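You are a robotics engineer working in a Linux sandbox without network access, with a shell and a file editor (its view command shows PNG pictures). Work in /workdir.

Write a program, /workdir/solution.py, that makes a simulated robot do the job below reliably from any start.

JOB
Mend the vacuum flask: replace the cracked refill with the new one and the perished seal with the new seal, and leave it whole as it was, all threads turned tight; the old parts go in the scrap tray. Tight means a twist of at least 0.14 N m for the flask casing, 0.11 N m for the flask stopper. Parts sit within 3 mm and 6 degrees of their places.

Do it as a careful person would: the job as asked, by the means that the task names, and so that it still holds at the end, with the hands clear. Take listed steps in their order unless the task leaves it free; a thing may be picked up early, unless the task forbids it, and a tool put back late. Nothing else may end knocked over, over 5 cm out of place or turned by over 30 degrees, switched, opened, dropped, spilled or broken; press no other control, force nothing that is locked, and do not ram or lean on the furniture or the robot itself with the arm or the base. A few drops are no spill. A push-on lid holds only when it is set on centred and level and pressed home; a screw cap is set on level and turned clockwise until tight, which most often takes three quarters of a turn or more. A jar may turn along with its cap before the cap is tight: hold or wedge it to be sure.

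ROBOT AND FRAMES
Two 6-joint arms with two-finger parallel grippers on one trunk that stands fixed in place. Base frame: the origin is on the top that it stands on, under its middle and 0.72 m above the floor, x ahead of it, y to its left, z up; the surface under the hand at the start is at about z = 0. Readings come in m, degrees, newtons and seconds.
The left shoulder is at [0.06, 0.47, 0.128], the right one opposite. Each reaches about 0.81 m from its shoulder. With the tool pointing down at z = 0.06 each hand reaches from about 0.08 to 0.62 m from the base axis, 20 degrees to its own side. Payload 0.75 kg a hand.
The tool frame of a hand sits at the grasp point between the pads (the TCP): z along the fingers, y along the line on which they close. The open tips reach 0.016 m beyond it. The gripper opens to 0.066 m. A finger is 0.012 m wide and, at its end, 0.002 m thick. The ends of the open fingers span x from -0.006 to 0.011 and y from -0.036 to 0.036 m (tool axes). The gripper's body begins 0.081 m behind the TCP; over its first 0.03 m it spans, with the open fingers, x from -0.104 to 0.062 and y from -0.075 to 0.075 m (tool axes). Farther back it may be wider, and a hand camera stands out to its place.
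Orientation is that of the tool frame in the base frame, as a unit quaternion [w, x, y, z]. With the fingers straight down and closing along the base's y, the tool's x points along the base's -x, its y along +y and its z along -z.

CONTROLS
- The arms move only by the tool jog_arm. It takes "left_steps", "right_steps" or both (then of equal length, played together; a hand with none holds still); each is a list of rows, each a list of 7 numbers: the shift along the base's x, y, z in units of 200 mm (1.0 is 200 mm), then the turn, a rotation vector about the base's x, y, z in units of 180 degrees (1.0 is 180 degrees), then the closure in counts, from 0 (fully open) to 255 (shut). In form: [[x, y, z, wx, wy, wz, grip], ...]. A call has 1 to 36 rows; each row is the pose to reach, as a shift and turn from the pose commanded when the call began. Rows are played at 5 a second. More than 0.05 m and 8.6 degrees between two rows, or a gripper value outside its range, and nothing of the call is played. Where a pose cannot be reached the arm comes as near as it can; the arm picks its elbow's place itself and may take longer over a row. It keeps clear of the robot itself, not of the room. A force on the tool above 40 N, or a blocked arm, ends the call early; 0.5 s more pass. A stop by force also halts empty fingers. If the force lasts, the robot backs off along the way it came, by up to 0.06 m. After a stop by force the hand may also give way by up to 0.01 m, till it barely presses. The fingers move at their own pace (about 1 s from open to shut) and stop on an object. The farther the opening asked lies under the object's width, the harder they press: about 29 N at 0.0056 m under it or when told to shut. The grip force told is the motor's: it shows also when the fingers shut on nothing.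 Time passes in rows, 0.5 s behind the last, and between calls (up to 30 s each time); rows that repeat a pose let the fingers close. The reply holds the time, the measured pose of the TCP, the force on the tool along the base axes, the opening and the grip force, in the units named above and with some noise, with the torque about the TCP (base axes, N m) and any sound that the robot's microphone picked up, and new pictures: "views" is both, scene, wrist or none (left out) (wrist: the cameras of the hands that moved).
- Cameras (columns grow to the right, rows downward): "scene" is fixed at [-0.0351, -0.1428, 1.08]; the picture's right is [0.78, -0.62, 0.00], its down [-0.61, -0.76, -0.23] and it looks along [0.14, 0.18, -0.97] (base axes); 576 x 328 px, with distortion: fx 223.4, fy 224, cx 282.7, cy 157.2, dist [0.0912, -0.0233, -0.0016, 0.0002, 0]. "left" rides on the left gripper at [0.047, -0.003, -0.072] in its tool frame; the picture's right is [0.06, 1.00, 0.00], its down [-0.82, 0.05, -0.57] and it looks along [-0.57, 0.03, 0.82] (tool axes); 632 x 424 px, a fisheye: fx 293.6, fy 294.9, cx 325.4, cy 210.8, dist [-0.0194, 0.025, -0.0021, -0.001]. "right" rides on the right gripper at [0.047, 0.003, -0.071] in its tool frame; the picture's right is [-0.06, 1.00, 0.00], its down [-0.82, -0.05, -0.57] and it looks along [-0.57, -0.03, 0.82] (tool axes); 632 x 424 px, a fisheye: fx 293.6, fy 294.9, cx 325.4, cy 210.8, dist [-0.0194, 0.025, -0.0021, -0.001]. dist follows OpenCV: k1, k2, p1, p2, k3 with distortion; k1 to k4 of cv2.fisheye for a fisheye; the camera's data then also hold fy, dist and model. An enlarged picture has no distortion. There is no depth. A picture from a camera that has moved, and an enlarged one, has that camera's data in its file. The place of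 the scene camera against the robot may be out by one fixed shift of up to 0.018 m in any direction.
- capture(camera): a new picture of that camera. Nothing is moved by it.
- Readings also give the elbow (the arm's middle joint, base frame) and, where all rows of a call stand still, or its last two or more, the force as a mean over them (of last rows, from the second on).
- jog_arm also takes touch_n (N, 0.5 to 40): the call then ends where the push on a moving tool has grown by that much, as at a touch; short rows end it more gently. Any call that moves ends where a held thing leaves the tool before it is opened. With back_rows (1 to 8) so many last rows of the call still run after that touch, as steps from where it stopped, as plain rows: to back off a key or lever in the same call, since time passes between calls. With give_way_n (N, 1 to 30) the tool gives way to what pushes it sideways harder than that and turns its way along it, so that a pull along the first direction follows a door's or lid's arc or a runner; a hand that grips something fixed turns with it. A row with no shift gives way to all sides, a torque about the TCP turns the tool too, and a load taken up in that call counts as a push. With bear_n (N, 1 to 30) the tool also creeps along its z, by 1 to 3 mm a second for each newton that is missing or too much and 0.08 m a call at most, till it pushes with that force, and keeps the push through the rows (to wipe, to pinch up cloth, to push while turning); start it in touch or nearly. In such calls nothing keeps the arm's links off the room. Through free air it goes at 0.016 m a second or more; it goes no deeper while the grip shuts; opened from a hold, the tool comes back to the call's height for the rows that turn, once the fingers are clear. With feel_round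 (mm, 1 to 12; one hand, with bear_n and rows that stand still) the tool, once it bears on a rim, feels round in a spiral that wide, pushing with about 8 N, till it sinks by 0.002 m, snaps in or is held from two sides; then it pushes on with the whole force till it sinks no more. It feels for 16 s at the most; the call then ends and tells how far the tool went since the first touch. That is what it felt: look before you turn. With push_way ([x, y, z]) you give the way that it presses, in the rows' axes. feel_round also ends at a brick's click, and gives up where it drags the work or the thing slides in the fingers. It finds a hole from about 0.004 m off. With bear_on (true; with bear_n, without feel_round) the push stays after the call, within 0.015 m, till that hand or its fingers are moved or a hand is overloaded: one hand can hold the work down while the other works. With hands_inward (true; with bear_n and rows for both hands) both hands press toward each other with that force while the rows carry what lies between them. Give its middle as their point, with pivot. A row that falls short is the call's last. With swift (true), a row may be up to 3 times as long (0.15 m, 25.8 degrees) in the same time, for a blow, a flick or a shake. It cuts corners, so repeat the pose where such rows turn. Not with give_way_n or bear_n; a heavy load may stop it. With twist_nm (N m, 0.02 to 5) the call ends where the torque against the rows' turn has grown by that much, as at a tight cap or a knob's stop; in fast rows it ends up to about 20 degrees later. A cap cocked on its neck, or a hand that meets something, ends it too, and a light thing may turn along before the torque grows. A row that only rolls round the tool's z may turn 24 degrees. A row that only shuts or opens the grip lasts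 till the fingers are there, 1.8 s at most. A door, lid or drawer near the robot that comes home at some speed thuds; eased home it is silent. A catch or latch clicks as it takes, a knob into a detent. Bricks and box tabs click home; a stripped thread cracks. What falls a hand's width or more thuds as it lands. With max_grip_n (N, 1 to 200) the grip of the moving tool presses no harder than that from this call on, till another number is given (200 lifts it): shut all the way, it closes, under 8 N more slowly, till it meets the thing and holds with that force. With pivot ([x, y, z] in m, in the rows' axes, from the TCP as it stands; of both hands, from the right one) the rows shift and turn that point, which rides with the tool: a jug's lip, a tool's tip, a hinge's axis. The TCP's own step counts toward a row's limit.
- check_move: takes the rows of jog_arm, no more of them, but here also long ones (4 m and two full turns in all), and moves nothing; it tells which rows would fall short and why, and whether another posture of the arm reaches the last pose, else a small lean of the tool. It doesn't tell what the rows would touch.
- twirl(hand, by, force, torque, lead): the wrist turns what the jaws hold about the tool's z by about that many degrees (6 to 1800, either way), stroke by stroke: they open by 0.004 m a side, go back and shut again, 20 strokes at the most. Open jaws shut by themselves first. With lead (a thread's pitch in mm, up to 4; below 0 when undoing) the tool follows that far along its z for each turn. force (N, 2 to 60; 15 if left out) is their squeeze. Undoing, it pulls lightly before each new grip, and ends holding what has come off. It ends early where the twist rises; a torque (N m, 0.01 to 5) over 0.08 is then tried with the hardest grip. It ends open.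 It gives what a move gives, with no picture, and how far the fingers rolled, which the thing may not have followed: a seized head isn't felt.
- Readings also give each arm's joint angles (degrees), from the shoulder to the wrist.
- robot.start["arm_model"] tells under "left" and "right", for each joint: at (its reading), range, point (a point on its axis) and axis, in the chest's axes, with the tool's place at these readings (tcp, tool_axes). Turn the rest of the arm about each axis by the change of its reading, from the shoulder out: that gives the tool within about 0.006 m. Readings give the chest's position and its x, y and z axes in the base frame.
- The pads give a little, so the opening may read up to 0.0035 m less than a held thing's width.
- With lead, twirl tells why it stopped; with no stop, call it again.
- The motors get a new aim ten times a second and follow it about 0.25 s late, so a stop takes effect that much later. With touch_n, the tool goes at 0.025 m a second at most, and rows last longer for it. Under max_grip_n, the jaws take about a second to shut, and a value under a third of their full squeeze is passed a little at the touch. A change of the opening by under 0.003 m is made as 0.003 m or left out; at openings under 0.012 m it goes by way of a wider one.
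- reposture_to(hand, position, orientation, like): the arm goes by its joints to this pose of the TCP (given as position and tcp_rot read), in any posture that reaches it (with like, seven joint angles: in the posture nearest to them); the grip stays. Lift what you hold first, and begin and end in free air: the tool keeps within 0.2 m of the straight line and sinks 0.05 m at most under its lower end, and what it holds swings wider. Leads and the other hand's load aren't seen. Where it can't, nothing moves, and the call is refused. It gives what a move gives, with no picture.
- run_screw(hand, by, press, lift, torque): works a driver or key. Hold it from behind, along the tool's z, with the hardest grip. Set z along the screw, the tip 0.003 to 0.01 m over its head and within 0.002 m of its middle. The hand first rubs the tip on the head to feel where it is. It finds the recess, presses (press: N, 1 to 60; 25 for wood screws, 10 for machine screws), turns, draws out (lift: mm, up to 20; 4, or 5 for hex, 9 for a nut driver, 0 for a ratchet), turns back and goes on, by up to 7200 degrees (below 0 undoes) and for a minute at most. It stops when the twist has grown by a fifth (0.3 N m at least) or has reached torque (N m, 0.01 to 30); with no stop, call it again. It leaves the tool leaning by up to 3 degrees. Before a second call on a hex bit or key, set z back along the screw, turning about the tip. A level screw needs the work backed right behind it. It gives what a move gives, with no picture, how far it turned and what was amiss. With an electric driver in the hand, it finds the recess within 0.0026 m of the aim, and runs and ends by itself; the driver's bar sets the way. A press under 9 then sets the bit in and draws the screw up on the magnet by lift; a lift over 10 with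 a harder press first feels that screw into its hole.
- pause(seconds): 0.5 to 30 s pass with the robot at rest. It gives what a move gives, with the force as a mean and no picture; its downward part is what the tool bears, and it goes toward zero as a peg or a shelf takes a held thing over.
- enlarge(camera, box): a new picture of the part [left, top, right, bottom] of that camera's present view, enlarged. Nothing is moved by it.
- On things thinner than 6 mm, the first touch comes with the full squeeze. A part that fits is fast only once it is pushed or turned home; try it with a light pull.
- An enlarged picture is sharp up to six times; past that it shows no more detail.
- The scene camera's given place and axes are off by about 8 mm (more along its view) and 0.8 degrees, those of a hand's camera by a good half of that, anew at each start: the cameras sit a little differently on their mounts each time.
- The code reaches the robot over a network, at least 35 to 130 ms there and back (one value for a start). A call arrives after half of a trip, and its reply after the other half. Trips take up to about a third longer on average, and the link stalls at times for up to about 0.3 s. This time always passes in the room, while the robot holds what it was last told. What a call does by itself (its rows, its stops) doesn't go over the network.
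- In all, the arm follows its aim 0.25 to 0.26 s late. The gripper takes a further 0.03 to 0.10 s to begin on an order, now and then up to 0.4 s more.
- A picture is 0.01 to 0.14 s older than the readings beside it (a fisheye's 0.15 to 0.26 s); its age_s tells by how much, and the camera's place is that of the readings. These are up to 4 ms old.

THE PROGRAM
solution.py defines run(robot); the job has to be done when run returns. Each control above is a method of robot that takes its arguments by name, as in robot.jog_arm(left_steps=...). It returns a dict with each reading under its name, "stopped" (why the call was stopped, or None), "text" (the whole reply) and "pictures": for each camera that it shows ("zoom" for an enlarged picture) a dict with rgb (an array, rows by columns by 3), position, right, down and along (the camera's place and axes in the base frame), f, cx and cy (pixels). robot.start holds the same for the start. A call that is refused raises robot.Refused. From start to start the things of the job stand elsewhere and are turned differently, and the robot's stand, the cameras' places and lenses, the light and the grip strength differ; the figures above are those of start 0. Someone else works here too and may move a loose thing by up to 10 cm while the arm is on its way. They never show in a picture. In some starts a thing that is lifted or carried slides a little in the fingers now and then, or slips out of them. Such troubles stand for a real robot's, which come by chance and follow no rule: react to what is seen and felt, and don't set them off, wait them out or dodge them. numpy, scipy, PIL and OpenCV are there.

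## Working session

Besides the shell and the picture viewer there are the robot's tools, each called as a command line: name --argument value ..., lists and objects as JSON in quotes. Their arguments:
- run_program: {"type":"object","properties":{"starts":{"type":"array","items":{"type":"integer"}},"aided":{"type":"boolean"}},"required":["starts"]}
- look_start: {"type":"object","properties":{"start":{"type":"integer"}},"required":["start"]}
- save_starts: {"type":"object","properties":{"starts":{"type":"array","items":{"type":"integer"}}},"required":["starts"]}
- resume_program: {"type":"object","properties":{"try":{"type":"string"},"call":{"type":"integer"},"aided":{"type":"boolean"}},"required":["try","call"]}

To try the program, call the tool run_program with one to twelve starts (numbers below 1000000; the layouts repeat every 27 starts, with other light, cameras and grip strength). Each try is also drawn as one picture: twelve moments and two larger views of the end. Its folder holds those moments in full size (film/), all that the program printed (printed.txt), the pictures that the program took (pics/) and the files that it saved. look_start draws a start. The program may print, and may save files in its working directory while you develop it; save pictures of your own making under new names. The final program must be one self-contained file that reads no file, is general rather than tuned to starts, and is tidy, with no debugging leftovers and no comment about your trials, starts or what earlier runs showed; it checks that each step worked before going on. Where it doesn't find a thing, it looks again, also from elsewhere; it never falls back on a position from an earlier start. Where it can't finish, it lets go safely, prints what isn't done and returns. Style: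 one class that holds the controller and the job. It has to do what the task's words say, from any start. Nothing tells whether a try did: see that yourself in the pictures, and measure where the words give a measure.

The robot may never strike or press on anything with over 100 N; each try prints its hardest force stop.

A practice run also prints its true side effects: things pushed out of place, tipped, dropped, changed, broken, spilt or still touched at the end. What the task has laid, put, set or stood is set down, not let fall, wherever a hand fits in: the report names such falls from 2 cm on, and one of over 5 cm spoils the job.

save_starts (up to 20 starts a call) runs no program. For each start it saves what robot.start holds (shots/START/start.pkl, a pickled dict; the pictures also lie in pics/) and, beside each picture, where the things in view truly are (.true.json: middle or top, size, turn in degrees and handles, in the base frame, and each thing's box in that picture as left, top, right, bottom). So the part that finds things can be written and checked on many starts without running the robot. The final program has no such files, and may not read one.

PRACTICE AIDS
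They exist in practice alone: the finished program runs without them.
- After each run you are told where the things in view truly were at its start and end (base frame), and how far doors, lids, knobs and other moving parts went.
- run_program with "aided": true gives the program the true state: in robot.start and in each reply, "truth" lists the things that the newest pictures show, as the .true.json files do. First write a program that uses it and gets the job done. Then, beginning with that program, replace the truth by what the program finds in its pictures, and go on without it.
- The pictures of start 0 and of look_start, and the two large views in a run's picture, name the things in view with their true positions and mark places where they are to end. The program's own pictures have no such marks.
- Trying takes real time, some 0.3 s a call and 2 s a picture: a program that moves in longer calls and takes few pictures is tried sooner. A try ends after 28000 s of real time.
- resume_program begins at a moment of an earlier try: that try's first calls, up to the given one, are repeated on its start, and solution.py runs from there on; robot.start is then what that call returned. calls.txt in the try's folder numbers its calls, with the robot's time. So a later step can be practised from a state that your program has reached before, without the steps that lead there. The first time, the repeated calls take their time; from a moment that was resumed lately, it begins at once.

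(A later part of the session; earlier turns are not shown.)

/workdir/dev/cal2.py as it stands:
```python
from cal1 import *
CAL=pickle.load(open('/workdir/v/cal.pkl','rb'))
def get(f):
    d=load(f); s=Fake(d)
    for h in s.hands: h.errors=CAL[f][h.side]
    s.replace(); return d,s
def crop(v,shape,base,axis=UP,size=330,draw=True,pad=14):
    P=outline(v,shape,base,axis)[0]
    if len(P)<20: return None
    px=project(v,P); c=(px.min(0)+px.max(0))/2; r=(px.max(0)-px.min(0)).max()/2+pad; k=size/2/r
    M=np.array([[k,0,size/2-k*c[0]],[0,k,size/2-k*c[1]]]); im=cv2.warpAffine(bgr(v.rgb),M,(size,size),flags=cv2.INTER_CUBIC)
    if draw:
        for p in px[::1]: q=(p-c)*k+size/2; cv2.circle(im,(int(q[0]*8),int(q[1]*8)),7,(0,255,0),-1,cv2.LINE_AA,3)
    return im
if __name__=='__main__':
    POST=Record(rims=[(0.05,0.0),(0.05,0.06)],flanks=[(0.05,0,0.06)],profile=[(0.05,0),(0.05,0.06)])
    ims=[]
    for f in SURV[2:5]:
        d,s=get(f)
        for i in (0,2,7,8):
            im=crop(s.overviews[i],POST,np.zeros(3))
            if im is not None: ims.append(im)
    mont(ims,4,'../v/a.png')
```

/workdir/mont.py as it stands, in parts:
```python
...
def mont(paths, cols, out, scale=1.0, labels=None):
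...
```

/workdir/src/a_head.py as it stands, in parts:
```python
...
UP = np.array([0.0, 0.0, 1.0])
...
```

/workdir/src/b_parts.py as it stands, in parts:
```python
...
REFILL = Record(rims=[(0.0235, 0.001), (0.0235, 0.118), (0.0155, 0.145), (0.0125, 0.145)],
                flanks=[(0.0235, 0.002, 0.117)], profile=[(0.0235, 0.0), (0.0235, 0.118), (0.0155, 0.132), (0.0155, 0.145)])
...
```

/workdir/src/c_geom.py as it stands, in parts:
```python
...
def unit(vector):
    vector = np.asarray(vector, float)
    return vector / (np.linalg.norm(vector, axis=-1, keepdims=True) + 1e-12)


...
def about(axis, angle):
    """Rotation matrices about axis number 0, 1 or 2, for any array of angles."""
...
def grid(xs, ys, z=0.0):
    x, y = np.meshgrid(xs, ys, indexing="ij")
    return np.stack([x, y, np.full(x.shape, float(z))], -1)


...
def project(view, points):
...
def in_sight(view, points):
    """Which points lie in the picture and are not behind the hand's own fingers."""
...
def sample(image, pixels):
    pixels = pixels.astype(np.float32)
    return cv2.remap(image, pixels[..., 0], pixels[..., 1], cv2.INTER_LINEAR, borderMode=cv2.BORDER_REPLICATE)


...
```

View /workdir/v/a.png

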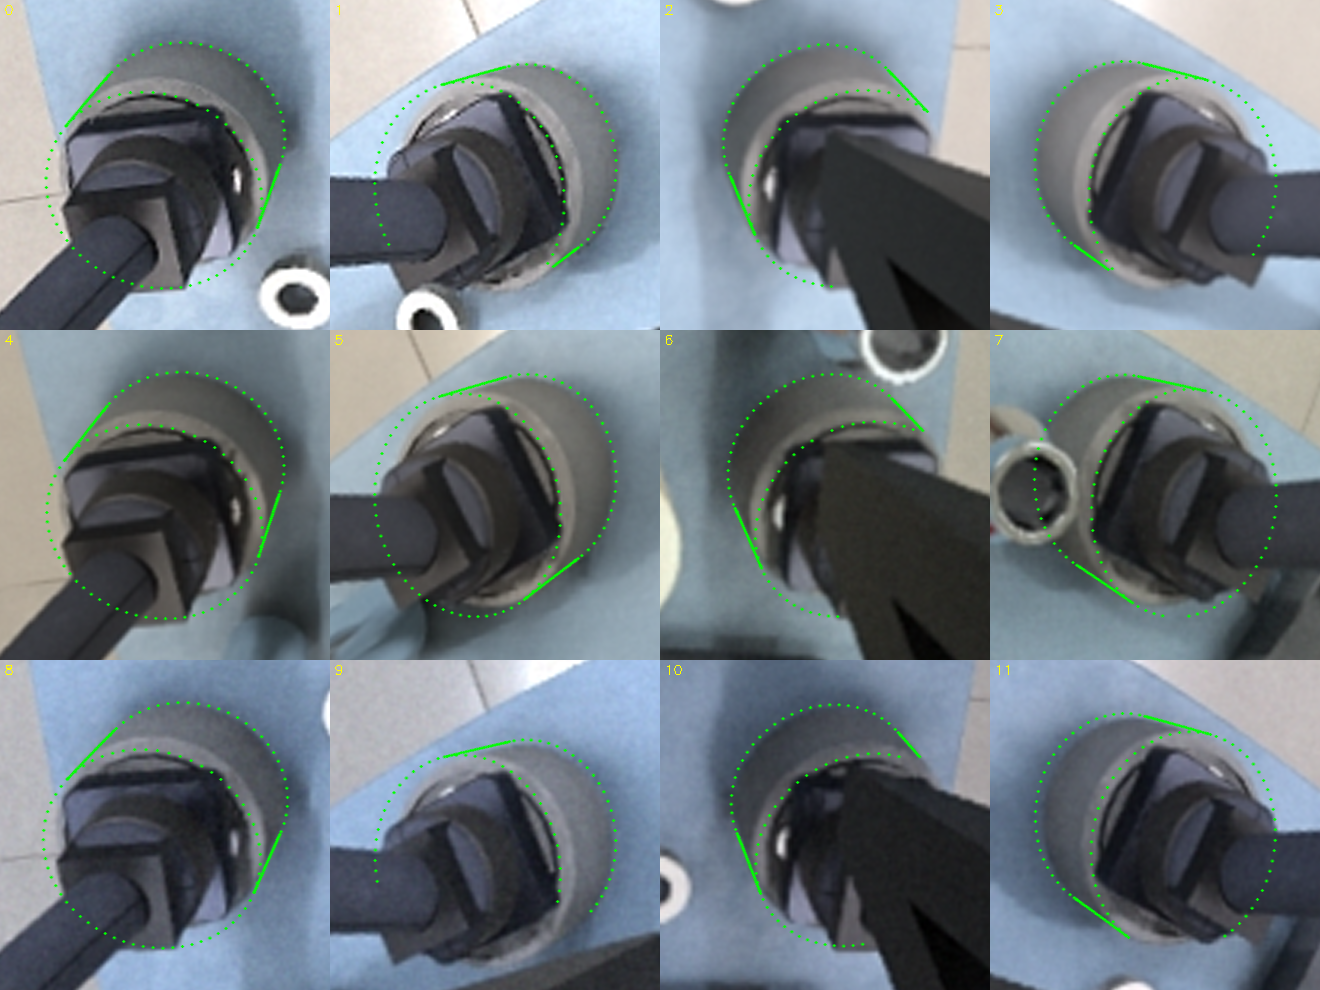

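```bash
cd /workdir/dev && cat > t.py <<'E'
from cal2 import *
ims=[]
for f in SURV[2:8]:
    d,s=get(f); p=np.r_[d['truth']['new refill']['centre'][:2],0]
    c=[]
    for v in s.overviews:
        if in_sight(v,p+np.outer([0.0,0.07,0.145],UP)).all():
            c.append((unit(v.eye-p-0.1*UP)[2],v))
    c.sort(key=lambda a:a[0])
    for _,v in (c[0],c[len(c)//2]):
        ims.append(crop(v,REFILL,p,draw=False,size=250)); ims.append(crop(v,REFILL,p,size=250))
mont(ims[:18],6,'../v/a.png')
E
python3 t.py
```

```text
(no output)
```

View /workdir/v/a.png

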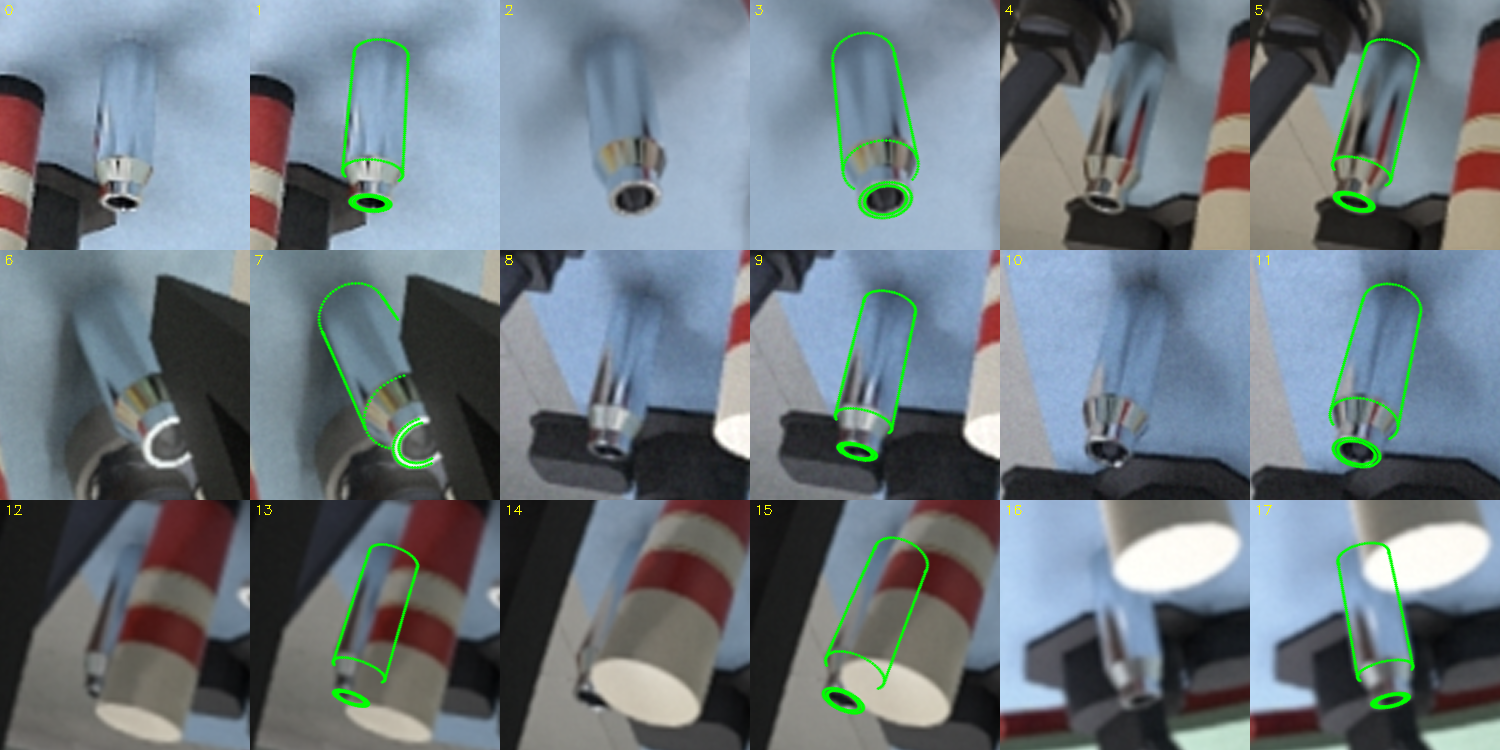

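```bash
cd /workdir/dev && cat > t.py <<'E'
from cal2 import *
C=0.0025
G=grid(np.arange(-0.35,0.6,C),np.arange(-0.65,0.65,C))
def relative(s):
    pts=grid(np.arange(0.0,0.25,0.01),np.arange(-0.35,0.35,0.01))
    for h in s.hands:
        V=[v for v in s.overviews if v.hand is h]
        col=np.median(np.vstack([sample(v.rgb,project(v,pts))[in_sight(v,pts)] for v in V]),0)
        for v in V: v.rel=np.log((cv2.GaussianBlur(v.rgb.astype(np.float32),(0,0),0.7)+4)/(col+4)).astype(np.float32)
def tablemask(v):
    r=cv2.GaussianBlur(v.rel,(0,0),1.5); tint=r-r.mean(-1,keepdims=True)
    return (np.linalg.norm(tint,axis=-1)<0.085)&(r.mean(-1)>-0.75)&(r.mean(-1)<0.3)
if __name__=='__main__':
  ims=[]
  for f in SURV[:8]:
    d,s=get(f); relative(s); n=np.zeros(G.shape[:2]); k=n.copy()
    for v in s.overviews:
        m=cv2.erode(tablemask(v).astype(np.uint8),np.ones((3,3),np.uint8))
        seen=in_sight(v,G)&(np.linalg.norm(G-v.eye,axis=-1)<0.8); n+=seen; k+=seen&(sample(m,project(v,G))>0)
    im=np.zeros(n.shape+(3,),np.uint8); im[k>0]=(160,100,40); im[k>1]=(230,170,100); im[n==0]=(0,0,90)
    for nme,t in d['truth'].items():
        c=np.array(t['centre']); R=about(2,np.radians(t['yaw']))[:2,:2]; sz=np.array(t['size'][:2])/2
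        P=(c[:2]+np.array([[1,1],[1,-1],[-1,-1],[-1,1]])*sz@R.T-G[0,0,:2])/C
        cv2.polylines(im,[P[:,::-1].astype(np.int32)],True,(0,255,0),1)
    ims.append(im[::-1,::-1].copy())
  mont(ims,3,'../v/a.png',labels=[f.split('/')[-2] for f in SURV])
E
python3 t.py
```

```text
(no output)
```

View /workdir/v/a.png

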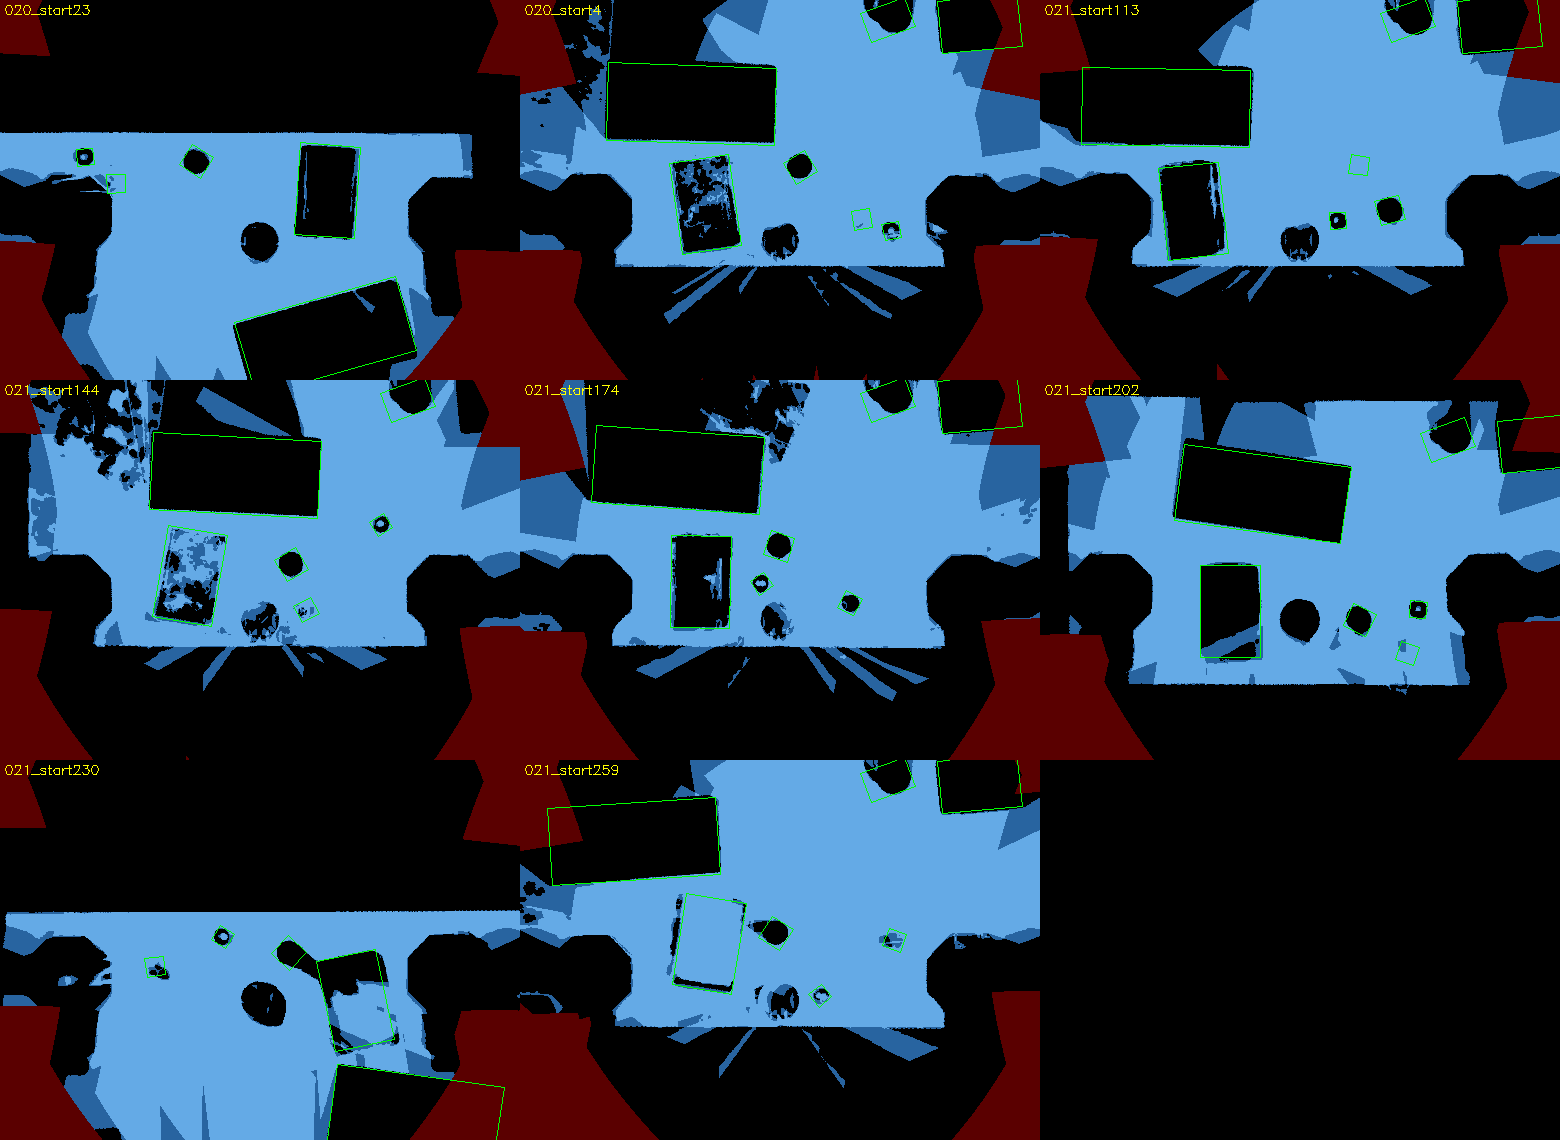

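```bash
cd /workdir/dev && cp t.py cal3.py && cat > t.py <<'E'
from cal3 import *
import warnings; warnings.simplefilter('ignore')
G=grid(np.arange(-0.15,0.36,C),np.arange(-0.42,0.42,C))
ims=[]
for f in [SURV[i] for i in (1,3,4,6,7,9)]:
    d,s=get(f); relative(s)
    for z in (0.012,0.028,0.145):
        P=G+z*UP; L=[]
        for v in s.overviews:
            a=sample(v.rel,project(v,P)); a[~(in_sight(v,P)&(unit(v.eye-P)[...,2]>0.55))]=np.nan; L.append(a)
        m=np.nan_to_num(np.nanmedian(L,0),nan=-3)
        ims.append(bgr(np.clip(np.exp(m)*[110,140,180],0,255).astype(np.uint8))[::-1,::-1].copy())
mont(ims,3,'../v/a.png',1.3)
E
python3 t.py
```

```text
(no output)
```

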